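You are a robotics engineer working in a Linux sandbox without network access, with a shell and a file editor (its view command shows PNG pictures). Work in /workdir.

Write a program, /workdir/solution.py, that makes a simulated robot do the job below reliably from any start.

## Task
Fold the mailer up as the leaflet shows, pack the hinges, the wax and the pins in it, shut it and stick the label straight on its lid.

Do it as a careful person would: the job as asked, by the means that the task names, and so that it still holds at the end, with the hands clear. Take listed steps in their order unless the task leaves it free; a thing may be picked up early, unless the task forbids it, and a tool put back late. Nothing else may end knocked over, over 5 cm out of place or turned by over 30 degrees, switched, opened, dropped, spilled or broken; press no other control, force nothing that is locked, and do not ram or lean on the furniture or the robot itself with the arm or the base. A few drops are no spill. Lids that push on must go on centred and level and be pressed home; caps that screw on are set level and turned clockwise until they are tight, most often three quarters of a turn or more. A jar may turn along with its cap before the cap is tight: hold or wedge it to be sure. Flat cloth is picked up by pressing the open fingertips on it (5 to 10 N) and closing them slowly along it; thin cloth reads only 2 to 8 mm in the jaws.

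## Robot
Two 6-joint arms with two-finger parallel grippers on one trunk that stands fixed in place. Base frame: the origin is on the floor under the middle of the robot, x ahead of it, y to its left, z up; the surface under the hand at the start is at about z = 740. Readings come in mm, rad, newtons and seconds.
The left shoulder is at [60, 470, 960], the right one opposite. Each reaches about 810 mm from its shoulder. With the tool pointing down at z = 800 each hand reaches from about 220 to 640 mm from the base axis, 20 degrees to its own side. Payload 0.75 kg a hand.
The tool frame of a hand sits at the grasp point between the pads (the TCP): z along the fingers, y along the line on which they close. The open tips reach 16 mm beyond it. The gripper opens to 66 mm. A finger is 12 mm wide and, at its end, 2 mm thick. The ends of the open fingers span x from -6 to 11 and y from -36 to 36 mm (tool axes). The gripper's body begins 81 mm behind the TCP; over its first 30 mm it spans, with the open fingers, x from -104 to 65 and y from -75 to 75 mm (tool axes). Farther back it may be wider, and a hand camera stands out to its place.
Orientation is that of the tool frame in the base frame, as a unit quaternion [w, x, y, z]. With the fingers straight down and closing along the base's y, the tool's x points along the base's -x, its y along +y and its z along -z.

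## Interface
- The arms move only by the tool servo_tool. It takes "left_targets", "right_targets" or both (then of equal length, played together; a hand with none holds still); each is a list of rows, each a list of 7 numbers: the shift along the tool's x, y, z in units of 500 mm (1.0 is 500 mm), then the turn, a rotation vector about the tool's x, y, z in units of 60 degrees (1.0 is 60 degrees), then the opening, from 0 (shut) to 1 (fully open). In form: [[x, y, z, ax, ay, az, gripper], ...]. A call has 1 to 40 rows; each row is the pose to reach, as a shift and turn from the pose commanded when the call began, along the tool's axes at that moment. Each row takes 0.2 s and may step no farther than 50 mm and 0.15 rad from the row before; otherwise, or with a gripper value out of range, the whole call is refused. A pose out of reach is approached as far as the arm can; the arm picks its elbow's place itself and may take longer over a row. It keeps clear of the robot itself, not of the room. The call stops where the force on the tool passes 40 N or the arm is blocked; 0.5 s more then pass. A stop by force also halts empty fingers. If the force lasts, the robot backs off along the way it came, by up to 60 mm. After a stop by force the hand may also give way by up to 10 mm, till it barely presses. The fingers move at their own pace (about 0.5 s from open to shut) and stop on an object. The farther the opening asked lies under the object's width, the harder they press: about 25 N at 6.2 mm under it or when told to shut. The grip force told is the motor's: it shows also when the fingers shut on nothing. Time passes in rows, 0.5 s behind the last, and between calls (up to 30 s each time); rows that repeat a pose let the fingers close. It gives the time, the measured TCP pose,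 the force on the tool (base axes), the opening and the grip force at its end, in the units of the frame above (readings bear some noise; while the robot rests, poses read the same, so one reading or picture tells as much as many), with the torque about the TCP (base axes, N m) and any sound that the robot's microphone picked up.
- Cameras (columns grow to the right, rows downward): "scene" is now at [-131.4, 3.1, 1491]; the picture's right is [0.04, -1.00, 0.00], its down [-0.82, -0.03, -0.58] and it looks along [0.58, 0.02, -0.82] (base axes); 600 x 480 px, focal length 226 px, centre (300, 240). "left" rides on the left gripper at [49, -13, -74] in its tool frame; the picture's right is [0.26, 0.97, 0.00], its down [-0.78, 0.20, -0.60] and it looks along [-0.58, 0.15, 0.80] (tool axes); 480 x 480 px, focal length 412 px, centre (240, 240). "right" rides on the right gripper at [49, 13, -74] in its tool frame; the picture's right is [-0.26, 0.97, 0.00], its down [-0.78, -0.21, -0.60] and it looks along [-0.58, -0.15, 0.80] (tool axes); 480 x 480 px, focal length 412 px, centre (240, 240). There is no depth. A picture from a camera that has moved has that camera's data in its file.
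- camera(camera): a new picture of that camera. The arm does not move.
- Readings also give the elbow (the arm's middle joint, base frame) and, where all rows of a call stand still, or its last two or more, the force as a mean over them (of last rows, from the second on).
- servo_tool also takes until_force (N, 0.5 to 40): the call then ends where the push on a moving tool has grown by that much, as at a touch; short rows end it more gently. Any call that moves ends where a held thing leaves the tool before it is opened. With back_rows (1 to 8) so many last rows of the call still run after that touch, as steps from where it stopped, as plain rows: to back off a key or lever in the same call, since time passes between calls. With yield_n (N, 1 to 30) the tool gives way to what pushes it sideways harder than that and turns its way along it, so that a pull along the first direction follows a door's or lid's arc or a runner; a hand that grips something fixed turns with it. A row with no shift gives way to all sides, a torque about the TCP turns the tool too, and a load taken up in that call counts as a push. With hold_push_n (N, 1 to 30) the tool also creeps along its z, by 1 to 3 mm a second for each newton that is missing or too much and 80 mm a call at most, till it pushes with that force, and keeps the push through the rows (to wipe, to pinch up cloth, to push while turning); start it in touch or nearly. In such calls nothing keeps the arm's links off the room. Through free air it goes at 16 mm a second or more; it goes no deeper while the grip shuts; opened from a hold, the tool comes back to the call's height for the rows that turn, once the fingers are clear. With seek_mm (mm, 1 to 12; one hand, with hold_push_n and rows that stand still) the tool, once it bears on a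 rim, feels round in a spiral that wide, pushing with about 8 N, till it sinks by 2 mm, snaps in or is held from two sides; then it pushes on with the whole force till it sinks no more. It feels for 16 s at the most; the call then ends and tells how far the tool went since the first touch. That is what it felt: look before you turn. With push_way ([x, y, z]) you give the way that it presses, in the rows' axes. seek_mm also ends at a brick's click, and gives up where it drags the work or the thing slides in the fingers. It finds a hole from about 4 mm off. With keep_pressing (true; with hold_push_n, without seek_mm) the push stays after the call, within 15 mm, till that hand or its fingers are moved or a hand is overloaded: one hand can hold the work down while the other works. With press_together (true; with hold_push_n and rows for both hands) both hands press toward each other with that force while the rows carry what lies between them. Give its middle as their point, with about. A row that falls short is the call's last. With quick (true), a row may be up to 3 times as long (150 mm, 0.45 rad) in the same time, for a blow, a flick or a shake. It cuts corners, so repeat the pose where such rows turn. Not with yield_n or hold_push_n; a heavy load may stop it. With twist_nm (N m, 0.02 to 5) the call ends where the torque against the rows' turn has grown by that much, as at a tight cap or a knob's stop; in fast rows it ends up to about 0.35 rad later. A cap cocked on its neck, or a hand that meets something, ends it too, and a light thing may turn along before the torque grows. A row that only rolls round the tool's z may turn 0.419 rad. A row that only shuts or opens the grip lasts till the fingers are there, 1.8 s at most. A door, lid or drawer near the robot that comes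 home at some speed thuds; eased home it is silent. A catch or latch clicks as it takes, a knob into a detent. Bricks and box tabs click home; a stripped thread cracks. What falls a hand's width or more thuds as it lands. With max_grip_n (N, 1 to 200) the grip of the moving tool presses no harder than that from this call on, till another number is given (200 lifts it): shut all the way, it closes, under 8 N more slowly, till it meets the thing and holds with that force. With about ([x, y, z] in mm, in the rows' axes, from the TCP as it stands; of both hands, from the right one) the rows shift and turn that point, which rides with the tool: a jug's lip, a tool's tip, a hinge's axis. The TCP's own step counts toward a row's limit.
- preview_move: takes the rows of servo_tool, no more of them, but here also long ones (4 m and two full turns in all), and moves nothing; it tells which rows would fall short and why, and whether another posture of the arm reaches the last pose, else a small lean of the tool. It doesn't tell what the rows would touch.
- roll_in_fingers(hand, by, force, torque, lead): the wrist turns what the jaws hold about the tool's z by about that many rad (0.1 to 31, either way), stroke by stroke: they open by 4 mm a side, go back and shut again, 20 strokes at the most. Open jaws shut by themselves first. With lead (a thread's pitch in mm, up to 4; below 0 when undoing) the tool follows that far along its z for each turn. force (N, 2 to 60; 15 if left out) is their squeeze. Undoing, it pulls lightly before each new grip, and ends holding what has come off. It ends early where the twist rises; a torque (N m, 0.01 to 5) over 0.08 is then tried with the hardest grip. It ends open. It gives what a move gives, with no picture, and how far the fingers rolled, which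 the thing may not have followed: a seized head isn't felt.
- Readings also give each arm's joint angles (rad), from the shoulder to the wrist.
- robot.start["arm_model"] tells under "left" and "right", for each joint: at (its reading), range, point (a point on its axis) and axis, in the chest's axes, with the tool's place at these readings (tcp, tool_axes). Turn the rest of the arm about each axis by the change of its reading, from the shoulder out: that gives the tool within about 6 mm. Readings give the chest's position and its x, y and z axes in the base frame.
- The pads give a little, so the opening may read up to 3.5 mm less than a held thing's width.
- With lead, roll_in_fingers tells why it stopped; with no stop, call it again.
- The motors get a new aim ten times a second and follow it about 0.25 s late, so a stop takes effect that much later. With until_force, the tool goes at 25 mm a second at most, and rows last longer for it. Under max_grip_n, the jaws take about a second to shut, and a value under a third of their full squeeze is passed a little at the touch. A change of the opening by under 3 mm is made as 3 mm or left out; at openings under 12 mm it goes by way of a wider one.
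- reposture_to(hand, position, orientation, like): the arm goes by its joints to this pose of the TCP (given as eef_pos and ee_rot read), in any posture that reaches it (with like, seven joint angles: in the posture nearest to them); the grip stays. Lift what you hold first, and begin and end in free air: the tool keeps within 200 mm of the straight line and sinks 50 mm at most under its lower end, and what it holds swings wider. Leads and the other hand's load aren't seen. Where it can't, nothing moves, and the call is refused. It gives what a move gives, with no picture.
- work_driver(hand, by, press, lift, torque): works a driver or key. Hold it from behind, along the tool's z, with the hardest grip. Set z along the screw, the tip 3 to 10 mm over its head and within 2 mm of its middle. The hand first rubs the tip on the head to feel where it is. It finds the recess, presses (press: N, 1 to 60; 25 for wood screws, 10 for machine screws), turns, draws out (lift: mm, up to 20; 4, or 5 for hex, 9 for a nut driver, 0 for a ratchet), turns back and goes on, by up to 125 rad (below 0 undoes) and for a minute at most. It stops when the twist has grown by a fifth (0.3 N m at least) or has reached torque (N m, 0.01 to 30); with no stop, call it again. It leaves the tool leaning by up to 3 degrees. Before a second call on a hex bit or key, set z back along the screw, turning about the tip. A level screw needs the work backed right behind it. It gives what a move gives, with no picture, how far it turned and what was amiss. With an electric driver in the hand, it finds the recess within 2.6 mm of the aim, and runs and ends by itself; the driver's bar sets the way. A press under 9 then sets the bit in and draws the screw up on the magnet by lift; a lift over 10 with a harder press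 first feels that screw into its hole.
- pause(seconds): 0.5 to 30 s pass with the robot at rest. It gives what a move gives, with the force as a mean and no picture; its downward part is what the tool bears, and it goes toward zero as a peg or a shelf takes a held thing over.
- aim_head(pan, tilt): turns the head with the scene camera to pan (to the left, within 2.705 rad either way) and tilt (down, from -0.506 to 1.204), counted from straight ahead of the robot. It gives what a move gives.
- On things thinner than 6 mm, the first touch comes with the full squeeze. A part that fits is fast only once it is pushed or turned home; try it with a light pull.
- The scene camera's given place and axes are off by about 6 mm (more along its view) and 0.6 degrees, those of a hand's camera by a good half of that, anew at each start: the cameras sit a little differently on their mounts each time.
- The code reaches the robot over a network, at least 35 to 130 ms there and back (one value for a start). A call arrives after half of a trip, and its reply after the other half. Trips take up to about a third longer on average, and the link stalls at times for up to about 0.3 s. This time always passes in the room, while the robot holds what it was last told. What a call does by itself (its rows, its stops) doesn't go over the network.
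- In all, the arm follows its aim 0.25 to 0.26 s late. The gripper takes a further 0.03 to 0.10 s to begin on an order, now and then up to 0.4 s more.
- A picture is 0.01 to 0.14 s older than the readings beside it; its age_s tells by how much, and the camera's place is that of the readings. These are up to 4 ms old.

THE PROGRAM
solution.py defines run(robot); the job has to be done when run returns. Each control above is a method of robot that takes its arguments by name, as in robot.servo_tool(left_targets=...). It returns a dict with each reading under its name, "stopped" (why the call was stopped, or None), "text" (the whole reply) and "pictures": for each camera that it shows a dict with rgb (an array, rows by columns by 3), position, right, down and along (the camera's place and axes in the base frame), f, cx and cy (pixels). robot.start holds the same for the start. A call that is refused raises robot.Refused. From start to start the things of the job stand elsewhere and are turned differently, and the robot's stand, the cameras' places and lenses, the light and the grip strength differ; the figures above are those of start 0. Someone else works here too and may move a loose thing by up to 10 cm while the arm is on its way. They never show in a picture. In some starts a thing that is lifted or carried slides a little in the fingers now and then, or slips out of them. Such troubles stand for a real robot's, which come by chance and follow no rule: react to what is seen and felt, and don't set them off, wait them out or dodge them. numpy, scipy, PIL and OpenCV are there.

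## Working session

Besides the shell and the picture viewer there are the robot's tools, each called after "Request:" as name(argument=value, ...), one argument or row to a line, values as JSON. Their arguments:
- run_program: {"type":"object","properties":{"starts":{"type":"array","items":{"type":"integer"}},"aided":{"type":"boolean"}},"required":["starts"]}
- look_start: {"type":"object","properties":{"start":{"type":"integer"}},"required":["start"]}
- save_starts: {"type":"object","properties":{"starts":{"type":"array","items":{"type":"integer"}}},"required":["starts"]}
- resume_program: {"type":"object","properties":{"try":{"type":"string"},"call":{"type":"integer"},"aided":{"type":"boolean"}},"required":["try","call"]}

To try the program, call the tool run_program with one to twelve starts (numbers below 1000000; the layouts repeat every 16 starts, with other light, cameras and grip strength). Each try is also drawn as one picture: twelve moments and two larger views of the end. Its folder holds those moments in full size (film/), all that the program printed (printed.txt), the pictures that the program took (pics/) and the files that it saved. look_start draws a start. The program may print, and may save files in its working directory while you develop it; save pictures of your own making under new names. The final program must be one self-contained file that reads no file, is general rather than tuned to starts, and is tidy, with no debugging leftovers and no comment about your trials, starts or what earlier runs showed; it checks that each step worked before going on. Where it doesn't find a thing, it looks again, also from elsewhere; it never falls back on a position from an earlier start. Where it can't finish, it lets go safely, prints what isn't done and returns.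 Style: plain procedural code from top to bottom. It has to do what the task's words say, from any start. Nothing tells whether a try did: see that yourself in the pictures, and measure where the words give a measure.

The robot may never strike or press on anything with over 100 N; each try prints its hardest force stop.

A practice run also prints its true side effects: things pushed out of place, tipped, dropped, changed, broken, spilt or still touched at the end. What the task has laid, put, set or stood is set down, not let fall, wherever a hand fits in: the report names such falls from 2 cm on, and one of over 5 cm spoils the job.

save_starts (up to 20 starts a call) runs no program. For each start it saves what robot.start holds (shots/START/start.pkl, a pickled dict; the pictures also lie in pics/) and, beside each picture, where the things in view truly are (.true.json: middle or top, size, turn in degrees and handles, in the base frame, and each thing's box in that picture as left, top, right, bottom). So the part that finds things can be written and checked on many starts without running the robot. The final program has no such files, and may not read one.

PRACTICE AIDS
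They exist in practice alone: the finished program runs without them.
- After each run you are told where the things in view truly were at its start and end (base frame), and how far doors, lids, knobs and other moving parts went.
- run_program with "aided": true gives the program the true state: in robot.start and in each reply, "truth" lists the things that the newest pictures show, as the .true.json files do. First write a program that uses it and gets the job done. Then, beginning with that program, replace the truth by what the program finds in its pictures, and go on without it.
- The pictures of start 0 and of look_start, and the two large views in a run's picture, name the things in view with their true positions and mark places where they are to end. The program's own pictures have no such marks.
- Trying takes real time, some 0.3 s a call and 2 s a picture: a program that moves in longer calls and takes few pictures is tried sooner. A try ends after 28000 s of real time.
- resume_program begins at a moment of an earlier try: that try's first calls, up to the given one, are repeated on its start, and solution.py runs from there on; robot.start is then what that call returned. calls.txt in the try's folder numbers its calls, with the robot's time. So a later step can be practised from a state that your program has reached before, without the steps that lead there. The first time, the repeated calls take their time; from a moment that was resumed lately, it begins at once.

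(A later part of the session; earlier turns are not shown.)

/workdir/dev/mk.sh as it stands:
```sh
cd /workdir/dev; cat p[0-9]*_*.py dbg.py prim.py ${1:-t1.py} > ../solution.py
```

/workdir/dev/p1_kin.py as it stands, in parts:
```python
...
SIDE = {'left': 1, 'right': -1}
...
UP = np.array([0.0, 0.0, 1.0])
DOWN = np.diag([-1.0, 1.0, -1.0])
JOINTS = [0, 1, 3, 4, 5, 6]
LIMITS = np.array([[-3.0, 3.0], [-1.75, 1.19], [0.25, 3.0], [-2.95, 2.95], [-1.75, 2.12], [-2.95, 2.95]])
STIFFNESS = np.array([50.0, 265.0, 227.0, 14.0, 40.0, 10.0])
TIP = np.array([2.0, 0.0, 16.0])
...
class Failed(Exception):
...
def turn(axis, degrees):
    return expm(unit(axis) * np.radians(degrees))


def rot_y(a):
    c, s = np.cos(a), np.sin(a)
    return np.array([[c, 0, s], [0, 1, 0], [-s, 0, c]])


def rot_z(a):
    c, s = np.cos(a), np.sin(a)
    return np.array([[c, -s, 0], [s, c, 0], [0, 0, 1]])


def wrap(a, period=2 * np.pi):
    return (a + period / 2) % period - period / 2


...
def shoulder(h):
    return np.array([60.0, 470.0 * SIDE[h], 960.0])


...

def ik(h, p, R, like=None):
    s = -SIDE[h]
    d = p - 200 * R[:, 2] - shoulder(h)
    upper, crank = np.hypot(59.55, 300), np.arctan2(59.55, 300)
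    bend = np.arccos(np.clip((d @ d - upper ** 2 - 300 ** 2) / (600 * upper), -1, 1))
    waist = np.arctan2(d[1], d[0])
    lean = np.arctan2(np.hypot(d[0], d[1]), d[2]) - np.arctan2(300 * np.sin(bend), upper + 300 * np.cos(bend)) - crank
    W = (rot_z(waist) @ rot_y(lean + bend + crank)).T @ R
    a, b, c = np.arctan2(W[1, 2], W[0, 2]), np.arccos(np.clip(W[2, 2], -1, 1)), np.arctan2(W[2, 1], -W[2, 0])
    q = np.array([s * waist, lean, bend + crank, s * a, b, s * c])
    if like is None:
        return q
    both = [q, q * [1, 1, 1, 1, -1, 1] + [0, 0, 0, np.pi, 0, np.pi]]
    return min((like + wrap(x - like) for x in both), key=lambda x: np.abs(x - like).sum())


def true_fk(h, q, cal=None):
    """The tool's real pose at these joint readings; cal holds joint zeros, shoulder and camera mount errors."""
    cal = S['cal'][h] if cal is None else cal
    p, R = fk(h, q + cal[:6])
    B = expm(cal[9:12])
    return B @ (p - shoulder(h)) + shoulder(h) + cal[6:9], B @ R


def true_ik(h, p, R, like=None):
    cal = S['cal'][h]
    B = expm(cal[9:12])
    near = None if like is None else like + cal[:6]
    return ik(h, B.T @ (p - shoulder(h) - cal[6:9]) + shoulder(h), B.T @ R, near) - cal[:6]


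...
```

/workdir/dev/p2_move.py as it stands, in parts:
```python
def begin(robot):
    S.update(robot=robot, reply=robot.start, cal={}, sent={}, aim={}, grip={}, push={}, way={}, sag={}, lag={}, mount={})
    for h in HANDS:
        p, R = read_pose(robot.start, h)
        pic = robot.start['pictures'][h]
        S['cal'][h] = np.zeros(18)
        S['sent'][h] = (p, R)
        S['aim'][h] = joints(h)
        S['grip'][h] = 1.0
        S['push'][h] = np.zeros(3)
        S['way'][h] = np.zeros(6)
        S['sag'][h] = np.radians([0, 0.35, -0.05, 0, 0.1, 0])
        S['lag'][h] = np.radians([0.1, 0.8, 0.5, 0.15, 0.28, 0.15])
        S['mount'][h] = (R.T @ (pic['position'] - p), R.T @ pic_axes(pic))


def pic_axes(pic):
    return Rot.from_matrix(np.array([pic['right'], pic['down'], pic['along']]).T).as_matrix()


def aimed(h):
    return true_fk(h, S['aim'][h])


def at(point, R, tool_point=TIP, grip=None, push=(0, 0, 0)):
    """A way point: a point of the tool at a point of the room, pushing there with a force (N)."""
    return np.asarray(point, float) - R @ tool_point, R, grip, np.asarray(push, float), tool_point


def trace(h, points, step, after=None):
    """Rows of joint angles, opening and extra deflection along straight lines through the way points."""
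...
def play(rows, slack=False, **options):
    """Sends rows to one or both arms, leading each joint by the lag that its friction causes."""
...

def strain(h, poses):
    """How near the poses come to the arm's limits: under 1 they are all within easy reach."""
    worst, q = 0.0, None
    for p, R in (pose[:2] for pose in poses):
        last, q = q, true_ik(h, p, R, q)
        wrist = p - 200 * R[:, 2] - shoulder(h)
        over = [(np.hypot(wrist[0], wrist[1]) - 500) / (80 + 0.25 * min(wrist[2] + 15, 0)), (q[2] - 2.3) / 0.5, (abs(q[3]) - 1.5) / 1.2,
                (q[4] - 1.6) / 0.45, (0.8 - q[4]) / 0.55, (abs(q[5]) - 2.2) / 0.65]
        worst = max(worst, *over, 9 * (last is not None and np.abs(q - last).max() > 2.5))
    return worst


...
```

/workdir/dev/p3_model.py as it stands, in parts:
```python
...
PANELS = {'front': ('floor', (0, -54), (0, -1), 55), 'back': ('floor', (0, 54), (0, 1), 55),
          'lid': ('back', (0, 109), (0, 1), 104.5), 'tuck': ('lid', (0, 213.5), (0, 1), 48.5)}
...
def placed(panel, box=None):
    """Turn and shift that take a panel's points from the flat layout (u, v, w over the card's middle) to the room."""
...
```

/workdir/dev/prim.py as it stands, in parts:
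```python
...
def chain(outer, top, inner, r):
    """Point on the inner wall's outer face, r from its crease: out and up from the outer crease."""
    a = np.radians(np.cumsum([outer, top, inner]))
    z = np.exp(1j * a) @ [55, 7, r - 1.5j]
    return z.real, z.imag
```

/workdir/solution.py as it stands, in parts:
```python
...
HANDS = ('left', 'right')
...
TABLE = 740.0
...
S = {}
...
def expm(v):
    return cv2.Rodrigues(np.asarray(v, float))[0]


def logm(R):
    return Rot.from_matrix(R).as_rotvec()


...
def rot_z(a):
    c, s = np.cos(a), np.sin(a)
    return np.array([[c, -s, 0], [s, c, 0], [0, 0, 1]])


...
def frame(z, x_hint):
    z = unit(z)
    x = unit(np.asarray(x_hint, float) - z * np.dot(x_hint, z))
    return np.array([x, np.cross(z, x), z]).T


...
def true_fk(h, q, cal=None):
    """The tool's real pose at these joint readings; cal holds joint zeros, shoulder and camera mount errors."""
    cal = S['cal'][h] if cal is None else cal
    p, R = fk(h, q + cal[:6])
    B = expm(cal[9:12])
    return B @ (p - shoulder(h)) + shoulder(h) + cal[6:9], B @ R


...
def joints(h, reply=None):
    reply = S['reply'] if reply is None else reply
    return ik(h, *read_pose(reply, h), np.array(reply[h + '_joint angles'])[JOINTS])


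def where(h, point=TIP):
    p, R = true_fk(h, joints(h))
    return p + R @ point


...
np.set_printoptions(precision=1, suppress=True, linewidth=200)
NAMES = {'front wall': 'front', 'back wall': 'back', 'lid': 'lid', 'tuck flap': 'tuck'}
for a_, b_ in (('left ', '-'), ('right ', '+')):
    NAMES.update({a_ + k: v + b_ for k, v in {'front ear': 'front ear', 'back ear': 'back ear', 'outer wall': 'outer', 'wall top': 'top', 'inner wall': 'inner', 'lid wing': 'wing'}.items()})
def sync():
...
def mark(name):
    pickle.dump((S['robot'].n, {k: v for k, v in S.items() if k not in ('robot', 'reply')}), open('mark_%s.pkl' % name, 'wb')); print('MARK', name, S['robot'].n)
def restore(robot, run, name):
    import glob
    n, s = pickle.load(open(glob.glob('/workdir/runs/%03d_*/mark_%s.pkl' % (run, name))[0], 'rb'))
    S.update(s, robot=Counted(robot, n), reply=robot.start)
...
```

```bash
cd /workdir; cat > /tmp/c.py <<'EOF'
import pickle, numpy as np, cv2
np.set_printoptions(precision=2, suppress=True, linewidth=200)
for n in range(16):
    d=pickle.load(open(f'/workdir/shots/{n}/start.pkl','rb'))
    row=[]
    for cam in ('scene','left','right'):
        f=cv2.GaussianBlur(d['pictures'][cam]['rgb'].astype('f4'),(0,0),1)+4
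        a=np.log(f[...,0]/f[...,1]); b=np.log(f[...,2]/f[...,1]); L=f[...,1]
        t=(a<-0.15)&(L>60)&(b<0.15); c=(a>0.08)&(b<-0.15)&(L>60)
        row.append('%5.2f %5.2f %3d | %5.2f %5.2f %3d (%5d)'%(np.median(a[t]),np.median(b[t]),np.median(L[t]),*( (np.median(a[c]),np.median(b[c]),np.median(L[c])) if c.any() else (0,0,0)),c.sum()))
    print(n,'  '.join(row), round(d['pictures']['scene']['f']), round(d['pictures']['left']['f']), np.array(d['pictures']['scene']['position']), d['head pan, tilt'])
print(d.keys()); print(d['pictures']['left'].keys())
EOF
python3 /tmp/c.py; cat dev/v2.py | head -30; ls runs/007_start7/ runs/007_start7/pics | head -20; python3 -c "
import json;T=json.load(open('/workdir/shots/0/pics/000_scene.true.json'));print([t for t in (T if isinstance(T,list) else T.get('things',T)) if 'mailer ' not in t['name'] or 'inside' in t['name']])"
```

```text
0 -0.26 -0.09 121 |  0.13 -0.26 125 (10988)  -0.23 -0.10 122 |  0.18 -0.30 118 (20593)  -0.20 -0.12 123 |  0.18 -0.30 136 (57744) 226 412 [-131.4    3.1 1491. ] [0.04, 0.956]
1 -0.28 -0.03 146 |  0.09 -0.22 133 ( 6814)  -0.24 -0.06 160 |  0.10 -0.19 172 (18075)  -0.25 -0.04 165 |  0.09 -0.20 155 (18550) 286 412 [-126.4   14.3 1499.3] [0.176, 0.852]
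2 -0.17 -0.15 116 |  0.20 -0.31 116 (18075)  -0.30 -0.35 104 |  0.26 -0.33 124 (24698)  -0.18 -0.17 136 |  0.19 -0.33 155 (70038) 262 412 [-130.9   14.  1493.1] [0.182, 0.93]
3 -0.23 -0.07 125 |  0.14 -0.24 127 (15165)  -0.24 -0.06 162 |  0.12 -0.21 167 (21500)  -0.21 -0.07 133 |  0.14 -0.22 146 (59123) 297 412 [-135.4   18.1 1489. ] [0.248, 0.984]
4 -0.16 -0.14 159 |  0.14 -0.26 176 (17083)  -0.20 -0.22 133 |  0.17 -0.27 190 (59656)  -0.16 -0.11 171 |  0.10 -0.21 198 (73574) 308 412 [-129.1    8.5 1494.4] [0.11, 0.915]
5 -0.17 -0.10 140 |  0.18 -0.25 137 (14317)  -0.18 -0.06 152 |  0.20 -0.31 132 ( 9380)  -0.18 -0.08 173 |  0.13 -0.22 187 (82250) 244 412 [-136.2    6.2 1486. ] [0.087, 1.026]
6 -0.25 -0.07 160 |  0.12 -0.23 165 (10841)  -0.28 -0.04 150 |  0.11 -0.29 112 ( 9956)  -0.25 -0.06 124 |  0.10 -0.21 138 (57114) 229 412 [-125.    12.7 1500.9] [0.154, 0.833]
7 -0.30  0.01 150 |  0.09 -0.21 136 ( 2628)  -0.24 -0.04 151 |  0.13 -0.18 170 (30800)  -0.26  0.00 151 |  0.09 -0.16 159 (22506) 268 412 [-125.6   -2.1 1498.7] [-0.026, 0.86]
8 -0.18 -0.13 137 |  0.18 -0.29 128 (20661)  -0.16 -0.13 132 |  0.18 -0.28 145 (29695)  -0.16 -0.18 132 |  0.17 -0.31 146 (41555) 312 412 [-127.2   14.2 1497.9] [0.175, 0.869]
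9 -0.19 -0.13 120 |  0.19 -0.29 123 (15239)  -0.20 -0.15 158 |  0.15 -0.31 170 (43850)  -0.19 -0.15 134 |  0.17 -0.31 141 (89580) 278 412 [-128.5   12.8 1496. ] [0.161, 0.894]
10 -0.16 -0.16 117 |  0.21 -0.27 126 (25120)  -0.22 -0.12 134 |  0.15 -0.29 143 (18046)  -0.16 -0.17 128 |  0.10 -0.21 169 (138889) 238 412 [-120.6    4.9 1506.7] [0.056, 0.764]
11 -0.25 -0.08 124 |  0.13 -0.25 129 (11386)  -0.27 -0.07 131 |  0.10 -0.22 148 (38083)  -0.22 -0.09 151 |  0.15 -0.24 161 (35369) 274 412 [-130.9   19.9 1494.8] [0.255, 0.908]
12 -0.19 -0.04 152 |  0.15 -0.20 156 (10813)  -0.17 -0.08 168 |  0.15 -0.22 168 (28300)  -0.19 -0.05 196 |  0.10 -0.18 215 (40197) 244 412 [-138.1    4.2 1484. ] [0.061, 1.054]
13 -0.22 -0.13 122 |  0.17 -0.31 126 (14692)  -0.20 -0.16 110 |  0.18 -0.32 122 (46569)  -0.19 -0.15 138 |  0.19 -0.32 157 (70148) 290 412 [-133.3   11.1 1489.7] [0.148, 0.976]
14 -0.17 -0.17 130 |  0.17 -0.33 130 (18738)  -0.18 -0.15 145 |  0.17 -0.32 146 (31144)  -0.17 -0.14 135 |  0.17 -0.29 146 (75724) 225 412 [-125.4   30.4 1507.8] [0.356, 0.75]
15 -0.16 -0.12 150 |  0.18 -0.26 155 (15985)  -0.22 -0.07 176 |  0.15 -0.25 147 (18871)  -0.16 -0.12 153 |  0.16 -0.25 163 (74785) 243 412 [-142.9   13.1 1480.6] [0.201, 1.105]
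dict_keys(['stopped', 'text', 't', 'left_eef_pos', 'left_ee_rot', 'left_force', 'left_torque', 'left_gripper_width', 'left_gripper_force', 'left_joint angles', 'left_elbow', 'right_eef_pos', 'right_ee_rot', 'right_force', 'right_torque', 'right_gripper_width', 'right_gripper_force', 'right_joint angles', 'right_elbow', 'chest position', 'chest axes', 'head pan, tilt', 'pictures', 'arm_model'])
dict_keys(['position', 'right', 'down', 'along', 'f', 'cx', 'cy', 'age_s', 'rgb'])
import pickle,numpy as np,cv2
tiles=[]
for s in range(16):
    j=pickle.load(open(f'/workdir/shots/{s}/start.pkl','rb'))['pictures']['scene']
    Y,X=np.meshgrid(np.arange(750,-550,-3.),np.arange(850,0,-3.))
    P=np.stack([X,Y,0*X+740],-1)-j['position']
    d=P@j['along']; x=P@j['right']/d*j['f']+j['cx']; y=P@j['down']/d*j['f']+j['cy']
    t=cv2.remap(j['rgb'][...,::-1].copy(),x.astype('f4'),y.astype('f4'),cv2.INTER_CUBIC)
    for xx in (200,400,600): cv2.line(t,(0,(850-xx)//3),(500,(850-xx)//3),(255,255,0),1)
    for yy in (-200,0,200,400): cv2.line(t,((750-yy)//3,0),((750-yy)//3,400),(0,0,255) if yy==0 else (255,255,0),1)
    cv2.putText(t,str(s),(5,20),0,0.7,(0,255,255),2)
    tiles.append(t)
cv2.imwrite('/workdir/m.png',np.vstack([np.hstack(tiles[i:i+4]) for i in range(0,16,4)]))
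runs/007_start7/:
cal.pkl
calls.txt
film
film.png
pics
printed.txt
solution.py

runs/007_start7/pics:
000_left.json
000_left.png
000_right.json
000_right.png
000_scene.json
000_scene.png
003_scene.json
003_scene.png
005_left.json
005_left.png
[{'name': 'mailer', 'centre': [345.0, 48.0, 741.0], 'size': [196.0, 108.0, 3.0], 'yaw': -8.0, 'tilt': 0, 'foot_top_z': [740.0, 743.0], 'box': [272, 230, 309, 276]}, {'name': 'hinges', 'centre': [341.0, 455.0, 753.0], 'size': [88.0, 44.0, 26.0], 'yaw': 104.0, 'tilt': 0, 'foot_top_z': [740.0, 766.0], 'box': [173, 239, 200, 255]}, {'name': 'mailer inside', 'top': [345.0, 52.0, 743.0], 'size': [152.0, 81.0], 'yaw': -8.0}, {'name': 'wax', 'centre': [566.0, 404.0, 750.0], 'size': [85.0, 36.0, 20.0], 'yaw': 119.0, 'tilt': 0, 'foot_top_z': [740.0, 760.0], 'box': [204, 199, 226, 213]}, {'name': 'pins', 'centre': [239.0, 336.0, 752.0], 'size': [60.0, 40.0, 24.0], 'yaw': 27.0, 'tilt': 0, 'foot_top_z': [740.0, 764.0], 'box': [202, 262, 219, 278]}, {'name': 'label', 'centre': [502.0, -200.0, 815.0], 'size': [90.0, 70.0, 0.0], 'yaw': -127.0, 'tilt': 0, 'foot_top_z': [815.0, 816.0], 'box': [341, 201, 369, 221]}]
```

```bash
cd /workdir; cp dev/p3_model.py dev/old_p3.txt; cat >> dev/p3_model.py <<'EOF'
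def both_halves(half):
    return half + [(-u, v) for u, v in half[::-1] if u]


SHAPES = {'floor': both_halves([(98, -54), (98, 54)]), 'front': both_halves([(0, -97), (8, -100), (12, -109), (95, -109), (95, -54)]),
          'back': both_halves([(95, 54), (95, 109)]), 'lid': both_halves([(87, 109), (87, 213.5)]),
          'tuck': both_halves([(83, 213.5), (83, 240), (80, 251), (72, 259), (61, 262)])}
for end, sign in (('-', -1), ('+', 1)):
    EAR = [(95, 56), (143, 58), (143, 90), (120, 104), (95, 106)]
    for name, shape in (('back ear', EAR), ('front ear', [(u, -v) for u, v in EAR]), ('outer', [(98, -54), (153, -54), (153, 54), (98, 54)]),
                        ('top', [(153, -51), (160, -51), (160, 51), (153, 51)]),
                        ('inner', [(160, -51), (212, -48), (212, -39), (214, -38), (214, -18), (212, -17), (212, 17), (214, 18), (214, 38), (212, 39), (212, 48), (160, 51)]),
                        ('wing', [(87, 110), (100, 114), (112, 124), (124, 140), (133, 156), (133, 191), (87, 206)])):
        SHAPES[name + end] = [(u * sign, v) for u, v in shape]


def rim_points(shape, step=4.0):
    """Points along the longer edges of a shape, and the edges' directions there."""
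    points, ways = [], []
    for a, b in zip(np.array(shape, float), np.roll(shape, -1, 0)):
        length = np.linalg.norm(b - a)
        for t in np.linspace(2.5, length - 2.5, int(length / step)) if length > 8 else []:
            points.append([*(a + (b - a) * t / length), 0])
            ways.append([*((b - a) / length), 0])
    return np.array(points), np.array(ways)


RIMS = {panel: rim_points(shape) for panel, shape in SHAPES.items()}
RIM_OWNER = np.concatenate([[panel] * len(RIMS[panel][0]) for panel in RIMS])


def rims(box):
    """All rim points of the mailer in the room, with their edges' directions and their panels' normals."""
    poses = {panel: placed(panel, box) for panel in RIMS}
    return (np.vstack([RIMS[k][0] @ R.T + p for k, (R, p) in poses.items()]), np.vstack([RIMS[k][1] @ R.T for k, (R, p) in poses.items()]),
            np.vstack([np.tile(R[:, 2], (len(RIMS[k][0]), 1)) for k, (R, p) in poses.items()]))


def at_origin(box):
    return dict(box, x=0.0, y=0.0, yaw=0.0)


EOF
cat > dev/p4_see.py <<'EOF'
PRIOR = {h: np.r_[np.radians([1, 0.7, 0.7, 3, 2, 4]), 5, 5, 3, np.radians([0.5] * 3), 2.5, 2.5, 4, np.radians([0.35] * 3)] for h in HANDS}
PRIOR['scene'] = np.r_[7, 7, 7, np.radians([0.6] * 3)]


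def camera_pose(view, cal):
    if view['name'] == 'scene':
        return view['given'][0] + cal[:3], expm(cal[3:]) @ view['given'][1]
    p, R = true_fk(view['name'], view['joints'], cal)
    offset, axes = S['mount'][view['name']]
    return p + R @ (offset + cal[12:15]), R @ expm(cal[15:]) @ axes


def look(name):
    pic = S['robot'].camera(camera=name)['pictures'][name]
    rgb = cv2.GaussianBlur(np.asarray(pic['rgb'], np.float32), (0, 0), 0.7) + 4
    view = dict(name=name, rgb=rgb, red=np.log(rgb[..., 0] / rgb[..., 1]), light=rgb.mean(2), f=pic['f'], centre=np.array([pic['cx'], pic['cy']]) - 0.5,
                given=(np.array(pic['position']), pic_axes(pic)), joints=joints(name) if name in HANDS else None)
    view['eye'], view['axes'] = camera_pose(view, S['cal'][name])
    return view


def project(view, points):
    x = (points - view['eye']) @ view['axes']
    return x[..., :2] / np.maximum(x[..., 2:], 10) * view['f'] + view['centre']


def sample(image, pixels, outside=np.nan):
    return map_coordinates(image, [pixels[..., 1], pixels[..., 0]], order=1, cval=outside)


def seen_from(view, box):
    """The same view with its camera given in the mailer's own frame."""
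    M = rot_z(box['yaw'])
    return dict(view, eye=M.T @ (view['eye'] - [box['x'], box['y'], 0]), axes=M.T @ view['axes'])


def card_mask(view, box):
    mask = np.zeros(view['red'].shape, np.uint8)
    for panel, shape in SHAPES.items():
        R, p = placed(panel, box)
        for w in (-1.5, 0, 1.5):
            corners = project(view, np.c_[shape, np.full(len(shape), w)] @ R.T + p)
            cv2.fillPoly(mask, [np.round(np.clip(corners, -3000, 3000) * 16).astype(np.int32)], 1, shift=4)
    return mask


def silhouette(view, box):
    """Rim points that should stand out against the table: their numbers, the face that each is on, and the way out in the picture."""
    P, T, N = rims(box)
    x = project(view, P)
    t = project(view, P + T) - x
    n = t[:, ::-1] * [-1, 1] / (np.linalg.norm(t, axis=1, keepdims=True) + 1e-9)
    index, n = np.tile(np.arange(len(P)), 2), np.vstack([n, -n])
    face = 1.5 * np.sign(((project(view, P + N) - x)[index] * n).sum(1))[:, None]
    x = project(view, P[index] + face * N[index])
    mask = card_mask(view, box).astype(np.float32)
    free = sum(sample(mask, x + d * n, 1) for d in (2, 4)) < 0.1
    return index[free], face[free], n[free]


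def find_edges(view, x, n, reach):
    """Along each way out, the place within reach where brown card gives way to the green table."""
    steps = np.arange(-reach - 4, reach + 4.1, 0.5)
    line = x[:, None] + n[:, None] * steps[:, None]
    red, light = sample(view['red'], line), sample(view['light'], line)
    drop = red[:, 6:-10] - red[:, 10:-6]
    inside, outside = red[:, :-16], red[:, 16:]
    likely = (inside - outside > 0.2) & (inside > -0.02) & (inside < 0.42) & (outside < 0) & (np.minimum(light[:, :-16], light[:, 16:]) > 50)
    drop = np.where(likely, drop, 0)
    return x + n * steps[8 + drop.argmax(1)][:, None], drop.max(1) > 0.06


def fit_view(view, box, reaches, loose=()):
    """Moves the camera round the mailer, and turns the loose panels, till the outline lies on the picture's edges."""
    near, shape = seen_from(view, box), at_origin(box)
    for reach in reaches:
        index, face, n = silhouette(near, shape)
        P, _, N = rims(shape)
        target, found = find_edges(near, project(near, P[index] + face * N[index]), n, reach)
        if found.sum() < 30:
            return None

        def changed(a):
            return (dict(near, eye=near['eye'] + a[:3], axes=expm(a[3:6] / 300) @ near['axes']),
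                    dict(shape, **{panel: shape[panel] + da for panel, da in zip(loose, a[6:])}))

        def misses(a):
            moved, bent = changed(a)
            points, _, normals = rims(bent) if loose else (P, None, N)
            return np.r_[((project(moved, points[index] + face * normals[index]) - target) * n).sum(1)[found], a[:6] * 0.02, a[6:] * 0.2]

        fit = least_squares(misses, np.zeros(6 + len(loose)), loss='cauchy', f_scale=max(reach / 5, 0.7), max_nfev=12)
        near, shape = changed(fit.x)
    good = (np.abs(fit.fun[:found.sum()]) < 1.5).sum()
    spread = np.linalg.inv(fit.jac.T @ fit.jac + 1e-6 * np.eye(len(fit.x)))
    return dict(name=view['name'], joints=view['joints'], given=view['given'], eye=near['eye'], axes=near['axes'], good=good, share=good / len(index),
                weight=np.linalg.cholesky(np.linalg.inv(spread[:6, :6])).T / 5, angles={k: (shape[k], spread[6 + i, 6 + i] ** 0.5) for i, k in enumerate(loose)})


def disagreement(fit, cal, pose):
    eye, axes = camera_pose(fit, cal)
    M = rot_z(pose[2])
    return fit['weight'] @ np.r_[M.T @ (eye - [pose[0], pose[1], 0]) - fit['eye'], logm(M.T @ axes @ fit['axes'].T) * 300]


def adjust(learn):
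    """Finds the mailer's place from the views of it; with learn, also the errors of arms and cameras from all views so far."""
    places, names = S['places'] if learn else S['places'][-1:], list(PRIOR) if learn else []
    cuts = np.cumsum([len(PRIOR[name]) for name in names], dtype=int)

    def unpack(x):
        *errors, poses = np.split(x, cuts)
        return dict(S['cal'], **{name: e * PRIOR[name] for name, e in zip(names, errors)}), poses.reshape(-1, 3) / [1, 1, 100], errors

    def misses(x):
        cal, poses, errors = unpack(x)
        return np.concatenate([disagreement(fit, cal[fit['name']], pose) for place, pose in zip(places, poses) for fit in place['fits']] + errors)

    start = np.concatenate([S['cal'][name] / PRIOR[name] for name in names] + [place['pose'] * [1, 1, 100] for place in places])
    result = least_squares(misses, start, loss='soft_l1', max_nfev=15)
    S['cal'], poses, _ = unpack(result.x)
    for place, pose in zip(places, poses):
        place['pose'] = pose
    S['box'].update(x=poses[-1][0], y=poses[-1][1], yaw=poses[-1][2])
    return np.sqrt(np.mean(result.fun ** 2))


def new_place():
    S['places'] = [place for place in S['places'] if place['fits']] + [dict(pose=np.array([S['box'][k] for k in ('x', 'y', 'yaw')]), fits=[])]


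CELL = 4.0
MAP_X, MAP_Y = np.meshgrid(np.arange(0, 1000, CELL), np.arange(-640, 840, CELL), indexing='ij')


def cells(points):
    """Column and row in the map of the table for points of the room."""
    return (np.asarray(points)[..., 1::-1] - [MAP_Y[0, 0], MAP_X[0, 0]]) / CELL


def from_above(view, image, height=0.0):
    pixels = project(view, np.dstack([MAP_X, MAP_Y, np.full(MAP_X.shape, TABLE + height)])).astype(np.float32)
    return cv2.remap(image, pixels[..., 0], pixels[..., 1], cv2.INTER_LINEAR)


def table_and_card(view):
    """Maps of where the bare table and where brown card are seen."""
    red, light = from_above(view, view['red']), from_above(view, view['light'])
    middle = (np.abs(MAP_X - 480) < 150) & (np.abs(MAP_Y - 130) < 450) & (light > 70)
    red -= np.median(red[middle & (red < np.percentile(red[middle], 55))])
    return (np.abs(red) < 0.11) & (light > 45), (red > 0.2) & (red < 0.55) & (light > 45)


def spot_mailer(view, turns):
    """The place and turn, among those given, at which the mailer's outline covers most card and least table."""
    table, card = table_and_card(view)
    picture, best = card.astype(np.float32) - table, (-np.inf,)
    for yaw in turns:
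        box = dict(S['box'], yaw=yaw)
        stamp = from_above(view, card_mask(view, box)).astype(np.float32)
        stamp = 2 * stamp - cv2.dilate(stamp, np.ones((9, 9)))
        x, y, w, h = cv2.boundingRect((stamp != 0).astype(np.uint8))
        _, score, _, (column, row) = cv2.minMaxLoc(cv2.matchTemplate(picture, stamp[y:y + h, x:x + w], cv2.TM_CCORR))
        best = max(best, (score / np.abs(stamp).sum(), box['x'] + (row - y) * CELL, box['y'] + (column - x) * CELL, yaw))
    return best


EOF
python3 - <<'EOF'
import re
s=open('/workdir/dev/p2_move.py').read()
s=s.replace("cal={}, sent={}","cal={'scene': np.zeros(6)}, places=[], sent={}")
open('/workdir/dev/p2_move.py','w').write(s)
EOF
cat > dev/off.py <<'EOF'
import pickle, sys, time, json, glob
exec(open('/workdir/solution.py').read())
from PIL import Image
class Fake:
    Refused = Exception
    def __init__(s, n): s.start = pickle.load(open(f'/workdir/shots/{n}/start.pkl', 'rb')); s.pics = s.start['pictures']
    def camera(s, camera): return dict(s.start, pictures=s.pics)
def true_things(n): return {t['name']: t for c in ('left', 'right', 'scene') for t in json.load(open(f'/workdir/shots/{n}/pics/000_{c}.true.json'))}
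EOF
cat > /tmp/o.py <<'EOF'
exec(open('/workdir/dev/off.py').read())
for n in range(16):
    begin(Fake(n)); S['box'] = dict({k: 0.0 for k in PANELS}, x=420., y=100., yaw=0.)
    v = look('scene'); t=time.time()
    sc, x, y, yaw = spot_mailer(v, np.radians(np.arange(-180, 180, 4)))
    S['box'].update(x=x, y=y, yaw=yaw); t1=time.time()
    f = fit_view(v, S['box'], (4, 3, 2)); new_place(); S['places'][-1]['fits'].append(f); adjust(False)
    m = true_things(n)['mailer']; b=S['box']
    print(n, round(sc, 2), np.array([x - m['centre'][0], y - m['centre'][1], np.degrees(yaw) - m['yaw']]), np.array([b['x'] - m['centre'][0], b['y'] - m['centre'][1], np.degrees(b['yaw']) - m['yaw']]), f['good'], round(f['share'], 2), round(t1-t,2), round(time.time()-t1,2))
EOF
sh dev/mk.sh; python3 /tmp/o.py
```

```text
Traceback (most recent call last):
  File "/tmp/o.py", line 8, in <module>
    m = true_things(n)['mailer']; b=S['box']
        ~~~~~~~~~~~^^^
  File "<string>", line 8, in true_things
TypeError: string indices must be integers, not 'str'
```

```bash
cd /workdir; head -c 300 shots/0/pics/000_scene.true.json; sed -i "s/\.true\.json'))}/.true.json'))['things']}/" dev/off.py; python3 /tmp/o.py
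```

```text
{"time_s": 0.0, "things": [{"name": "mailer", "centre": [345.0, 48.0, 741.0], "size": [196.0, 108.0, 3.0], "yaw": -8.0, "tilt": 0, "foot_top_z": [740.0, 743.0], "box": [272, 230, 309, 276]}, {"name": "hinges", "centre": [341.0, 455.0, 753.0], "size": [88.0, 44.0, 26.0], "yaw": 104.0, "tilt": 0, "foo0 0.85 [-1.  8.  0.] [-2.5  7.  -0.4] 257 0.77 0.65 0.03
1 0.79 [ 7. -2. -2.] [ 4.8 -2.1 -0.7] 224 0.66 0.47 0.03
2 0.82 [-5. -2. -1.] [-6.3 -3.9 -0.3] 258 0.77 0.63 0.03
3 0.79 [12. 15.  2.] [11.6 12.7  1.2] 227 0.68 0.47 0.03
4 0.89 [ 1. -7.  0.] [-1.  -6.1 -0.4] 281 0.82 0.66 0.03
5 0.73 [ 4. -3. -2.] [-1.9 -5.2  0.1] 218 0.66 0.47 0.03
6 0.88 [-15.   2.   2.] [-15.5   2.5   0.2] 301 0.9 0.65 0.03
7 0.85 [-9.  3. -1.] [-8.2  3.1 -0.7] 255 0.78 0.47 0.03
8 0.76 [ 7. -1. -2.] [ 7.3 -3.6 -0.3] 225 0.68 0.47 0.03
9 0.79 [-5. 15.  2.] [-8.3 12.   0.8] 242 0.71 0.48 0.03
10 0.83 [22. 10.  2.] [16.9  3.3  0.4] 263 0.79 0.66 0.03
11 0.82 [17.  1.  1.] [12.7  0.2 -0. ] 253 0.76 0.52 0.03
12 0.82 [9. 0. 2.] [8.9 4.7 0.3] 219 0.66 0.68 0.03
13 0.87 [-1. -7.  1.] [-3.7 -6.2 -0.4] 271 0.81 0.48 0.03
14 0.8 [-9.  5. -2.] [-8.7  2.2 -1. ] 212 0.64 0.67 0.03
15 0.87 [-10.  -3.   0.] [-11.9  -3.6  -0.5] 269 0.81 0.45 0.03
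```

```bash
cd /workdir; python3 - <<'EOF'
s=open('/workdir/dev/p1_kin.py').read()
a=s.index('def ik(h, p, R, like=None):'); b=s.index('def true_fk')
s=s[:a]+'''def ik(h, p, R, like=None):
    """Joint angles for one pose or an array of poses; with like, the solution nearest to those angles."""
    s = -SIDE[h]
    x, y, z = np.moveaxis(p - 200 * R[..., 2] - shoulder(h), -1, 0)
    upper, crank = np.hypot(59.55, 300), np.arctan2(59.55, 300)
    bend = np.arccos(np.clip((x * x + y * y + z * z - upper ** 2 - 300 ** 2) / (600 * upper), -1, 1))
    waist = np.arctan2(y, x)
    lean = np.arctan2(np.hypot(x, y), z) - np.arctan2(300 * np.sin(bend), upper + 300 * np.cos(bend)) - crank
    W = (rot_z(waist) @ rot_y(lean + bend + crank)).swapaxes(-1, -2) @ R
    a, b, c = np.arctan2(W[..., 1, 2], W[..., 0, 2]), np.arccos(np.clip(W[..., 2, 2], -1, 1)), np.arctan2(W[..., 2, 1], -W[..., 2, 0])
    q = np.stack([s * waist, lean, bend + crank, s * a, b, s * c], -1)
    if like is None:
        return q
    both = [q, q * [1, 1, 1, 1, -1, 1] + [0, 0, 0, np.pi, 0, np.pi]]
    return min((like + wrap(x - like) for x in both), key=lambda x: np.abs(x - like).sum())


'''+s[b:]
a=s.index('def rot_y(a):'); b=s.index('def wrap')
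s=s[:a]+'''def rot_y(a):
    c, s, R = np.cos(a), np.sin(a), np.zeros(np.shape(a) + (3, 3))
    R[..., 1, 1], R[..., 0, 0], R[..., 2, 2], R[..., 0, 2], R[..., 2, 0] = 1, c, c, s, -s
    return R


def rot_z(a):
    c, s, R = np.cos(a), np.sin(a), np.zeros(np.shape(a) + (3, 3))
    R[..., 2, 2], R[..., 0, 0], R[..., 1, 1], R[..., 1, 0], R[..., 0, 1] = 1, c, c, s, -s
    return R


'''+s[b:]
s=s.replace("LIMITS = np.array([[-3.0, 3.0], [-1.75, 1.19], [0.25, 3.0], [-2.95, 2.95], [-1.75, 2.12], [-2.95, 2.95]])\n","")
s=s.replace("S = {}\n",'''BODY = np.array([(x, y, z) for xs, ys, zs in (((-22, 22), (-75, 75), (-100, -72)), ((67,), (-32, 32), (-90, -68)), ((-104,), (-32, 32), (-138, -95)), ((-25, 25), (-45, 45), (-45,)))
                 for x in xs for y in ys for z in zs], float)
S = {}
''')
open('/workdir/dev/p1_kin.py','w').write(s)
s=open('/workdir/dev/p2_move.py').read()
a=s.index('def strain(h, poses):')
s=s[:a]+'''
def travel(h, *points, height=None, step=25, **options):
    """Rises till the hand is over all that is near, crosses by turning the joints, and comes down through the way points."""
    height = TABLE + (max(rims(S['box'])[0][:, 2].max() - TABLE + 25, 110) if height is None else height)

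    def lifted(p, R):
        return p + UP * max(height - (p + np.vstack([BODY, TIP]) @ R.T)[:, 2].min(), 0), R

    p0, R0 = lifted(*aimed(h))
    rows = trace(h, [at(p0, R0, np.zeros(3))], 30)
    q0, q1 = rows[-1][0], true_ik(h, *lifted(*points[0][:2]))
    n = int(np.ceil(max(1, np.abs(q1 - q0) @ [14, 12, 10, 8, 8, 7.5] * 0.75, np.abs(q1 - q0).max() * 9)))
    grip = S['grip'][h] if points[0][2] is None else points[0][2]
    for t in np.arange(1, n + 1) / n:
        q = q0 + (q1 - q0) * t
        rows.append((true_ik(h, *lifted(*true_fk(h, q)), q), grip, np.zeros(3), np.zeros(6)))
    return play({h: rows + trace(h, points, step, rows[-1])}, **options)


def park(h):
    travel(h, at([230, 480 * SIDE[h], 1060], DOWN, grip=1))


'''
open('/workdir/dev/p2_move.py','w').write(s)
EOF
cat > dev/p5_plan.py <<'EOF'
def lean(azimuth, elevation, roll, tilt=0.0):
    """The tool with its body toward an azimuth, at an elevation; roll 0 has the camera on top; tilt tips it toward the mailer's front."""
    back, e = rot_z(np.radians(azimuth))[:, 0], np.radians(elevation)
    return turn([1, 0, 0], tilt) @ frame(-np.cos(e) * back - np.sin(e) * UP, np.cos(e) * UP - np.sin(e) * back) @ rot_z(np.radians(roll))


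def room(points, box=None):
    """Way points given in the mailer's frame (from the middle of its floor's card), as way points of the room."""
    M, origin = placed('floor', box)
    return [(origin + M @ p, M @ R, grip, M @ push, tool_point) for p, R, grip, push, tool_point in points]


def height_at(points, heights):
    column, row = np.moveaxis(np.round(cells(points)).astype(int), -1, 0)
    return heights[np.clip(row, 0, heights.shape[0] - 1), np.clip(column, 0, heights.shape[1] - 1)]


def strain(h, p, R):
    """For runs of poses (along the last axis): how near they come to the arm's limits. Under 1 they are in easy reach and clear of things."""
    q = ik(h, p, R) - S['cal'][h][:6]
    wrist = p - 200 * R[..., 2] - shoulder(h)
    over = [(np.hypot(wrist[..., 0], wrist[..., 1]) - 500) / (80 + 0.25 * np.minimum(wrist[..., 2] + 15, 0)), (np.linalg.norm(wrist, axis=-1) - 530) / 60,
            (q[..., 2] - 2.3) / 0.5, (np.abs(q[..., 3]) - 1.5) / 1.2, (q[..., 4] - 1.6) / 0.45, (0.8 - q[..., 4]) / 0.55, (np.abs(q[..., 5]) - 2.2) / 0.65]
    body = p[..., None, :] + np.vstack([BODY, TIP]) @ R.swapaxes(-1, -2)
    things = height_at(body, S['heights'])
    hits = ((things > 0) & (body[..., 2] < TABLE + things + 8)) | ((body[..., 0] < 200) & (body[..., 2] < 858))
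    worst = np.maximum(np.max(over, 0), 9 * hits.any(-1)).max(-1)
    return np.maximum(worst, 9 * (np.abs(np.diff(q, axis=-2)) > 2.5).any((-1, -2)))


def strain_at(h, points, places):
    """The strain of way points in the mailer's frame, with the mailer at each of the places (x, y, yaw)."""
    M, origin = rot_z(places[:, 2])[:, None], np.c_[places[:, :2], np.full(len(places), TABLE + 1.5)][:, None]
    p, R = np.array([point[0] for point in points]), np.array([point[1] for point in points])
    return strain(h, origin + (M @ p[..., None])[..., 0], M @ R)


def here():
    return np.array([[S['box'][k] for k in ('x', 'y', 'yaw')]])


def other(h):
    return HANDS[h == 'left']


def best_ways(job, places):
    """A job lists, for the working hand and then for the helping one, the ways it could go. Gives, for each working hand, the strains of all ways."""
    return {h: [np.array([strain_at(hand, way, places) for way in ways]) for hand, ways in zip((h, other(h)), job)] for h in HANDS}


def job_strain(job, places):
    return np.min([np.max([part.min(0) for part in parts], 0) for parts in best_ways(job, places).values()], 0)


def choose(job):
    """The working hand and the easiest way for each hand, with the mailer where it is."""
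    table = best_ways(job, here())
    h = min(HANDS, key=lambda hand: max(part.min() for part in table[hand]))
    return [h] + [ways[part.argmin()] for ways, part in zip(job, table[h])]


GRID = np.stack(np.meshgrid(np.arange(245, 530, 15.0), np.arange(-105, 316, 15.0), np.radians(np.arange(-180, 180, 7.5)), indexing='ij'), -1)


def crowding(places):
    """For the mailer at each place: 0 where it is free, 1 where it would nudge a small box, more where it may not go."""
    points = rims(at_origin(S['box']))[0][::5]
    points = points @ rot_z(places[:, 2]).swapaxes(1, 2) + np.c_[places[:, :2], np.zeros(len(places))][:, None]
    things = height_at(points, S['heights'])
    things = np.where(points[..., 2] < TABLE + things + 8, things, 0).max(1)
    floor_edge = places[:, 0] - 98 * np.abs(np.cos(places[:, 2])) - 54 * np.abs(np.sin(places[:, 2]))
    return np.where((things > 40) | (points[..., 0].min(1) < 140) | (floor_edge < S['edge'] + 10), 100, things > 0)


def route(jobs):
    """A way over the table to a place where the first job, and if it can be the next ones too, can be done with ease."""
    places = GRID.reshape(-1, 3)
    toll = 1 + 12 * crowding(places).reshape(GRID.shape[:3])
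    gap = GRID - here()[0]
    cost = np.where(np.hypot(np.hypot(gap[..., 0], gap[..., 1]) / 15, wrap(gap[..., 2]) / np.radians(7.5)) < 1.3, 0, np.inf)
    steps = [step for step in np.ndindex(3, 3, 3) if step != (1, 1, 1)]
    for _ in range(60):
        padded = np.pad(np.pad(cost, ((1, 1), (1, 1), (0, 0)), constant_values=np.inf), ((0, 0), (0, 0), (1, 1)), 'wrap')
        options = [padded[i:, j:, k:][:cost.shape[0], :cost.shape[1], :cost.shape[2]] + toll * np.linalg.norm([i - 1, j - 1, k - 1]) for i, j, k in steps]
        cost = np.minimum(cost, np.min(options, 0))
    came = np.argmin(options, 0)
    open_places = np.flatnonzero((toll.ravel() < 100) & (cost.ravel() < 1000))
    first = job_strain(jobs[0], places[open_places])
    open_places, first = open_places[first < 1], first[first < 1]
    if not len(first):
        raise Failed('there is no free place on the table for the next step')
    score, going = cost.ravel()[open_places] * 0.5 + 10 * (toll.ravel()[open_places] > 1) + 40 * first ** 2, np.ones(len(first), bool)
    for job in jobs[1:]:
        going &= job_strain(job, places[open_places]) < 0.8
        score -= 10 * going
    node, path = np.array(np.unravel_index(open_places[score.argmin()], cost.shape)), []
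    while not path or cost[last] > 0:
        last = tuple(node)
        path.insert(0, GRID[last])
        node = (node + steps[came[last]] - 1) % cost.shape
    return np.array(path)


EOF
cat > dev/p6_jobs.py <<'EOF'
AZIMUTH = {'front': -90, 'tuck': 90, '-': 180, '+': 0}
ROLLS = (90, -90)


def pad(R, toward, width=66.0):
    """The tip of the finger that lies toward a direction."""
    return np.array([2.0, np.sign(R[:, 1] @ toward) * width / 2, 16.0])


def polar(radius, degrees, across=0.0):
    z = (radius + 1j * across) * np.exp(1j * np.radians(degrees))
    return np.array([z.real, z.imag])


def by_crease(panel, along):
    """A function that gives the point so far out and up from a crease that lies flat, in the mailer's frame."""
    _, point, way, _ = PANELS[panel]
    start = np.array([point[0] + along * abs(way[1]), point[1] + along * abs(way[0]), 0.0])
    return lambda out, up: start + out * np.array([*way, 0.0]) + up * UP


def pinch_ways(panel):
    """One fingertip on the card inside the crease, the other beyond the flap's edge; then the hand tips over."""
    azimuth, ways = AZIMUTH.get(panel, AZIMUTH.get(panel[-1])), []
    foot = by_crease(panel, 30 * (panel == 'front'))(PANELS[panel][3] - 62.5, 1.5)
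    for roll in ROLLS:
        poses = [lean(azimuth, elevation, roll) for elevation in (87, 128)]
        ways.append([at(foot, R, pad(poses[0], -rot_z(np.radians(azimuth))[:, 0])) for R in poses])
    return ways


def scoop(point, edge):
    """The fingertips come down beside a lifted edge and slip under it."""
    return [point(edge + 14, 9), point(edge + 4, 1.5), point(edge - 8, 1.5)]


def front_ways():
    point = by_crease('front', 30)
    path = scoop(point, polar(55, S['box']['front'])[0]) + [point(*polar(r, a, -3.5)) for r, a in ((45, 20), (42, 45), (42, 70), (42, 95), (42, 120), (42, 138), (42, 152))]
    return [[at(p, lean(azimuth, 48, roll), grip=0) for p in path] for roll in ROLLS for azimuth in (-90, -110, -70)]


def back_ways():
    point = by_crease('back', 0)
    path = scoop(point, 159.5 + polar(48.5, S['box']['tuck'])[0])
    for wall, lid, tuck, reach in ((5, 9, 28, 38), (14, 24, 45, 35), (28, 48, 72, 33), (42, 73, 98, 30)):
        path.append(point(*(polar(55, wall) + polar(104.5, lid) + polar(reach, tuck, -3.5))))
    path += [point(*(polar(55, wall) + polar(reach, lid, -3.5))) for wall, lid, reach in ((52, 84, 85), (65, 88, 40))]
    path += [point(*polar(46, a, -3.5)) for a in (90, 110, 130, 142, 152)]
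    elevations = [47] * (len(path) - 5) + [42, 38, 36, 38, 40]
    return [[at(p, lean(azimuth, e, roll), grip=0) for p, e in zip(path, elevations)] for roll in ROLLS for azimuth in (90, 70, 110)]


def hold_ways(spots, width=0.0):
    """Fingertips on the card at (u, v), with the hand at an azimuth and elevation, in one of some rolls."""
    ways = []
    for u, v, azimuth, elevation, rolls in spots:
        for roll in rolls:
            R = lean(azimuth, elevation, roll)
            lowest = np.array([8.0 if R[2, 0] < -0.05 else -4.0 if R[2, 0] > 0.05 else 2.0, -2 * np.sign(np.round(R[2, 1], 1)), 16.0])
            ways.append([at([u, v, 1.5], R, lowest, width / 66)])
    return ways


def back_job():
    return [back_ways(), hold_ways([(0, -35, azimuth, 62, ROLLS) for azimuth in (-90, -65, -115)])]


def front_job():
    return [front_ways(), hold_ways([(u, 18, azimuth, 55, ROLLS) for u, azimuth in ((-40, 180), (60, 0), (-40, 195), (60, -15))])]


def ear_ways(ear):
    sign, fore = (1 if ear[-1] == '+' else -1), (1 if ear.startswith('back') else -1)
    path = [(36, -22, 0), (36, 0, 0), (34, 30, 0), (33, 60, 10), (33, 90, 20), (33, 120, 32), (33, 140, 40), (33, 152, 42)]
    ways = []
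    for roll in ROLLS:
        ways.append([])
        for radius, angle, swing in path:
            out, inward = polar(radius, angle, -6)
            azimuth = 90 - sign * (90 + (swing if fore > 0 else 0))
            ways[-1].append(at([sign * (95 + out), fore * (54 - inward), 13], lean(azimuth, 46 if fore > 0 else 55, roll), grip=0))
    return ways


def side_holds(end):
    sign = 1 if end == '+' else -1
    return hold_ways([(-sign * 15, -8, 90 + sign * (90 + swing), 60, (0, 180)) for swing in (12, 30)], 30)


def ear_job(ear):
    return [ear_ways(ear), side_holds(ear[-1])]


def roll_ways(end):
    point, box, ways = by_crease('outer' + end, 0), S['box'], []
    top, inner = box['top' + end], box['inner' + end]
    inward = point(0, 0) - point(1, 0)

    def on_inner(outer, bend, curl, reach):
        return point(*(polar(55, outer) + polar(7, outer + bend) + polar(reach, outer + bend + curl, -2.5)))

    path = [(p, 48, 0, 0) for p in scoop(point, 62 + polar(52, top + inner)[0])]
    path += [(on_inner(outer, top + bend, inner + curl, reach), 48, 0, 0) for outer, bend, curl, reach in ((8, 3, 7, 42), (20, 8, 14, 38), (35, 10, 20, 34), (55, 10, 20, 32))]
    path += [(on_inner(*state), *hand) for state, hand in (((75, 10, 32, 32), (45, 0, 5)), ((90, 10, 32, 32), (42, 50, 8)), ((90, 22, 45, 32), (45, 56, 10)), ((90, 40, 58, 30), (58, 54, 10)),
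                                                           ((90, 60, 70, 30), (78, 40, 10)), ((90, 78, 82, 33), (88, 23, 10)), ((90, 90, 90, 36), (90, 11, 10)))]
    for roll in ROLLS:
        ways.append([])
        for p, elevation, width, tilt in path:
            R = lean(AZIMUTH[end], elevation, roll, tilt)
            ways[-1].append(at(p, R, pad(R, inward + UP * 0.3, width + 2), width / 66))
    return ways


def roll_job(end):
    return [roll_ways(end), side_holds(end)]


EOF
cat > dev/dbg.py <<'EOF'
import pickle
np.set_printoptions(precision=1, suppress=True, linewidth=200)
NAMES = {'front wall': 'front', 'back wall': 'back', 'lid': 'lid', 'tuck flap': 'tuck'}
for a_, b_ in (('left ', '-'), ('right ', '+')):
    NAMES.update({a_ + k: v + b_ for k, v in {'front ear': 'front ear', 'back ear': 'back ear', 'outer wall': 'outer', 'wall top': 'top', 'inner wall': 'inner', 'lid wing': 'wing'}.items()})
def note(reply):
    S.setdefault('T', {}).update({t['name']: t for t in reply.get('truth', [])})
def true_box():
    T = S['T']; box = {k: T['mailer ' + n]['now'] if 'mailer ' + n in T else S['box'][k] for n, k in NAMES.items()}
    m = T.get('mailer')
    if m: box.update(x=m['centre'][0], y=m['centre'][1], yaw=np.radians(m['yaw']), tilt=m['tilt'])
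    return box
def sync():
    S['box'].update({k: v for k, v in true_box().items() if k in PANELS})
def truth(cam='scene'):
    S['robot'].camera(camera=cam); sync()
def state():
    b = true_box()
    return '(%.0f %.0f %.0f t%d) ' % (b['x'], b['y'], np.degrees(b['yaw']), b.get('tilt', 0)) + ' '.join('%s:%.0f' % (k.replace('front ', 'f').replace('back ', 'b'), b[k]) for k in PANELS if abs(b[k]) > 2.5)
def brief(h, tag='', pt=TIP):
    p, R = aimed(h); M = rot_z(S['box']['yaw'])
    print(tag, h[0], 'e', np.round(M.T @ (where(h, pt) - p - R @ pt)).astype(int), 'F', np.round(M.T @ np.array(S['reply'][h + '_force'])).astype(int), 'g', round(S['reply'][h + '_gripper_width']), round(S['reply'][h + '_gripper_force']), state())
class Counted:
    def __init__(self, robot, n): self.robot, self.n, self.start, self.Refused = robot, n, robot.start, robot.Refused
    def __getattr__(self, name):
        def call(**k):
            self.n += 1
            r = getattr(self.robot, name)(**k)
            note(r)
            snd = [x for x in r['text'].split('\n') if 'sound' in x or 'click' in x or 'heard' in x]
            if snd: print('SOUND', snd, r.get('sound'))
            return r
        return call
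def mark(name):
    pickle.dump((S['robot'].n, {k: v for k, v in S.items() if k not in ('robot', 'reply')}), open('mark_%s.pkl' % name, 'wb')); print('MARK', name, S['robot'].n)
def restore(robot, run, name):
    import glob
    n, s = pickle.load(open(glob.glob('/workdir/runs/%03d_*/mark_%s.pkl' % (run, name))[0], 'rb'))
    S.update(s, robot=Counted(robot, n), reply=robot.start)
def true_heights(view):
    T = S['T']; H = np.zeros(MAP_X.shape, np.float32)
    def put(c, size, yaw, h):
        P = np.array([(a * size[0] / 2, b * size[1] / 2, 0) for a, b in ((1, 1), (1, -1), (-1, -1), (-1, 1))]) @ rot_z(np.radians(yaw)).T + [c[0], c[1], 0]
        cv2.fillPoly(H, [np.round(cells(P)).astype(np.int32)], h)
    table, card = table_and_card(view)
    for n in ('hinges', 'wax', 'pins'):
        if n in T: put(T[n]['centre'], T[n]['size'], T[n]['yaw'], T[n]['size'][2])
    L = T['label']; d = rot_z(np.radians(L['yaw']))[:, 1]
    put(L['centre'] + 48 * d, (120, 118), L['yaw'], 76); put(L['centre'], (90, 70), L['yaw'], 76)
    white = cv2.morphologyEx(((from_above(view, view['light']) > 150) & ~table & ~card & (MAP_X > 560) & (H == 0)).astype(np.uint8), cv2.MORPH_OPEN, np.ones((3, 3)))
    n, lab, st, _ = cv2.connectedComponentsWithStats(white)
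    for i in range(1, n):
        if st[i, 4] > 600: H[lab == i] = 300
    S['heights'] = cv2.dilate(H, cv2.getStructuringElement(cv2.MORPH_ELLIPSE, (7, 7)))
    rows = (table | card)[:, (MAP_Y[0] > -200) & (MAP_Y[0] < 450)].mean(1) > 0.7
    S['edge'] = MAP_X[np.argmax(rows), 0]
EOF
rm dev/prim.py; echo 'cd /workdir/dev; cat p[0-9]*_*.py dbg.py ${1:-t1.py} > ../solution.py' > dev/mk.sh
cat > /tmp/o.py <<'EOF'
exec(open('/workdir/dev/off.py').read())
tiles=[]
for n in range(16):
    begin(Fake(n)); T = S['T'] = true_things(n); m = T['mailer']
    S['box'] = dict({k: 0.0 for k in PANELS}, x=m['centre'][0], y=m['centre'][1], yaw=np.radians(m['yaw']))
    v = look('scene'); true_heights(v)
    im = from_above(v, v['rgb']).clip(0,255).astype('u1'); im[S['heights']>0] //= 2
    tiles.append(im[::-1, ::-1].copy())
    print(n, S['edge'])
Image.fromarray(np.vstack([np.hstack(tiles[i:i+4]) for i in range(0,16,4)])).save('/workdir/m.png')
EOF
sh dev/mk.sh; python3 /tmp/o.py | tr '\n' ' '
```

```text
0 216.0 1 220.0 2 0.0 3 236.0 4 220.0 5 4.0 6 200.0 7 220.0 8 0.0 9 0.0 10 0.0 11 232.0 12 228.0 13 0.0 14 132.0 15 212.0 
```

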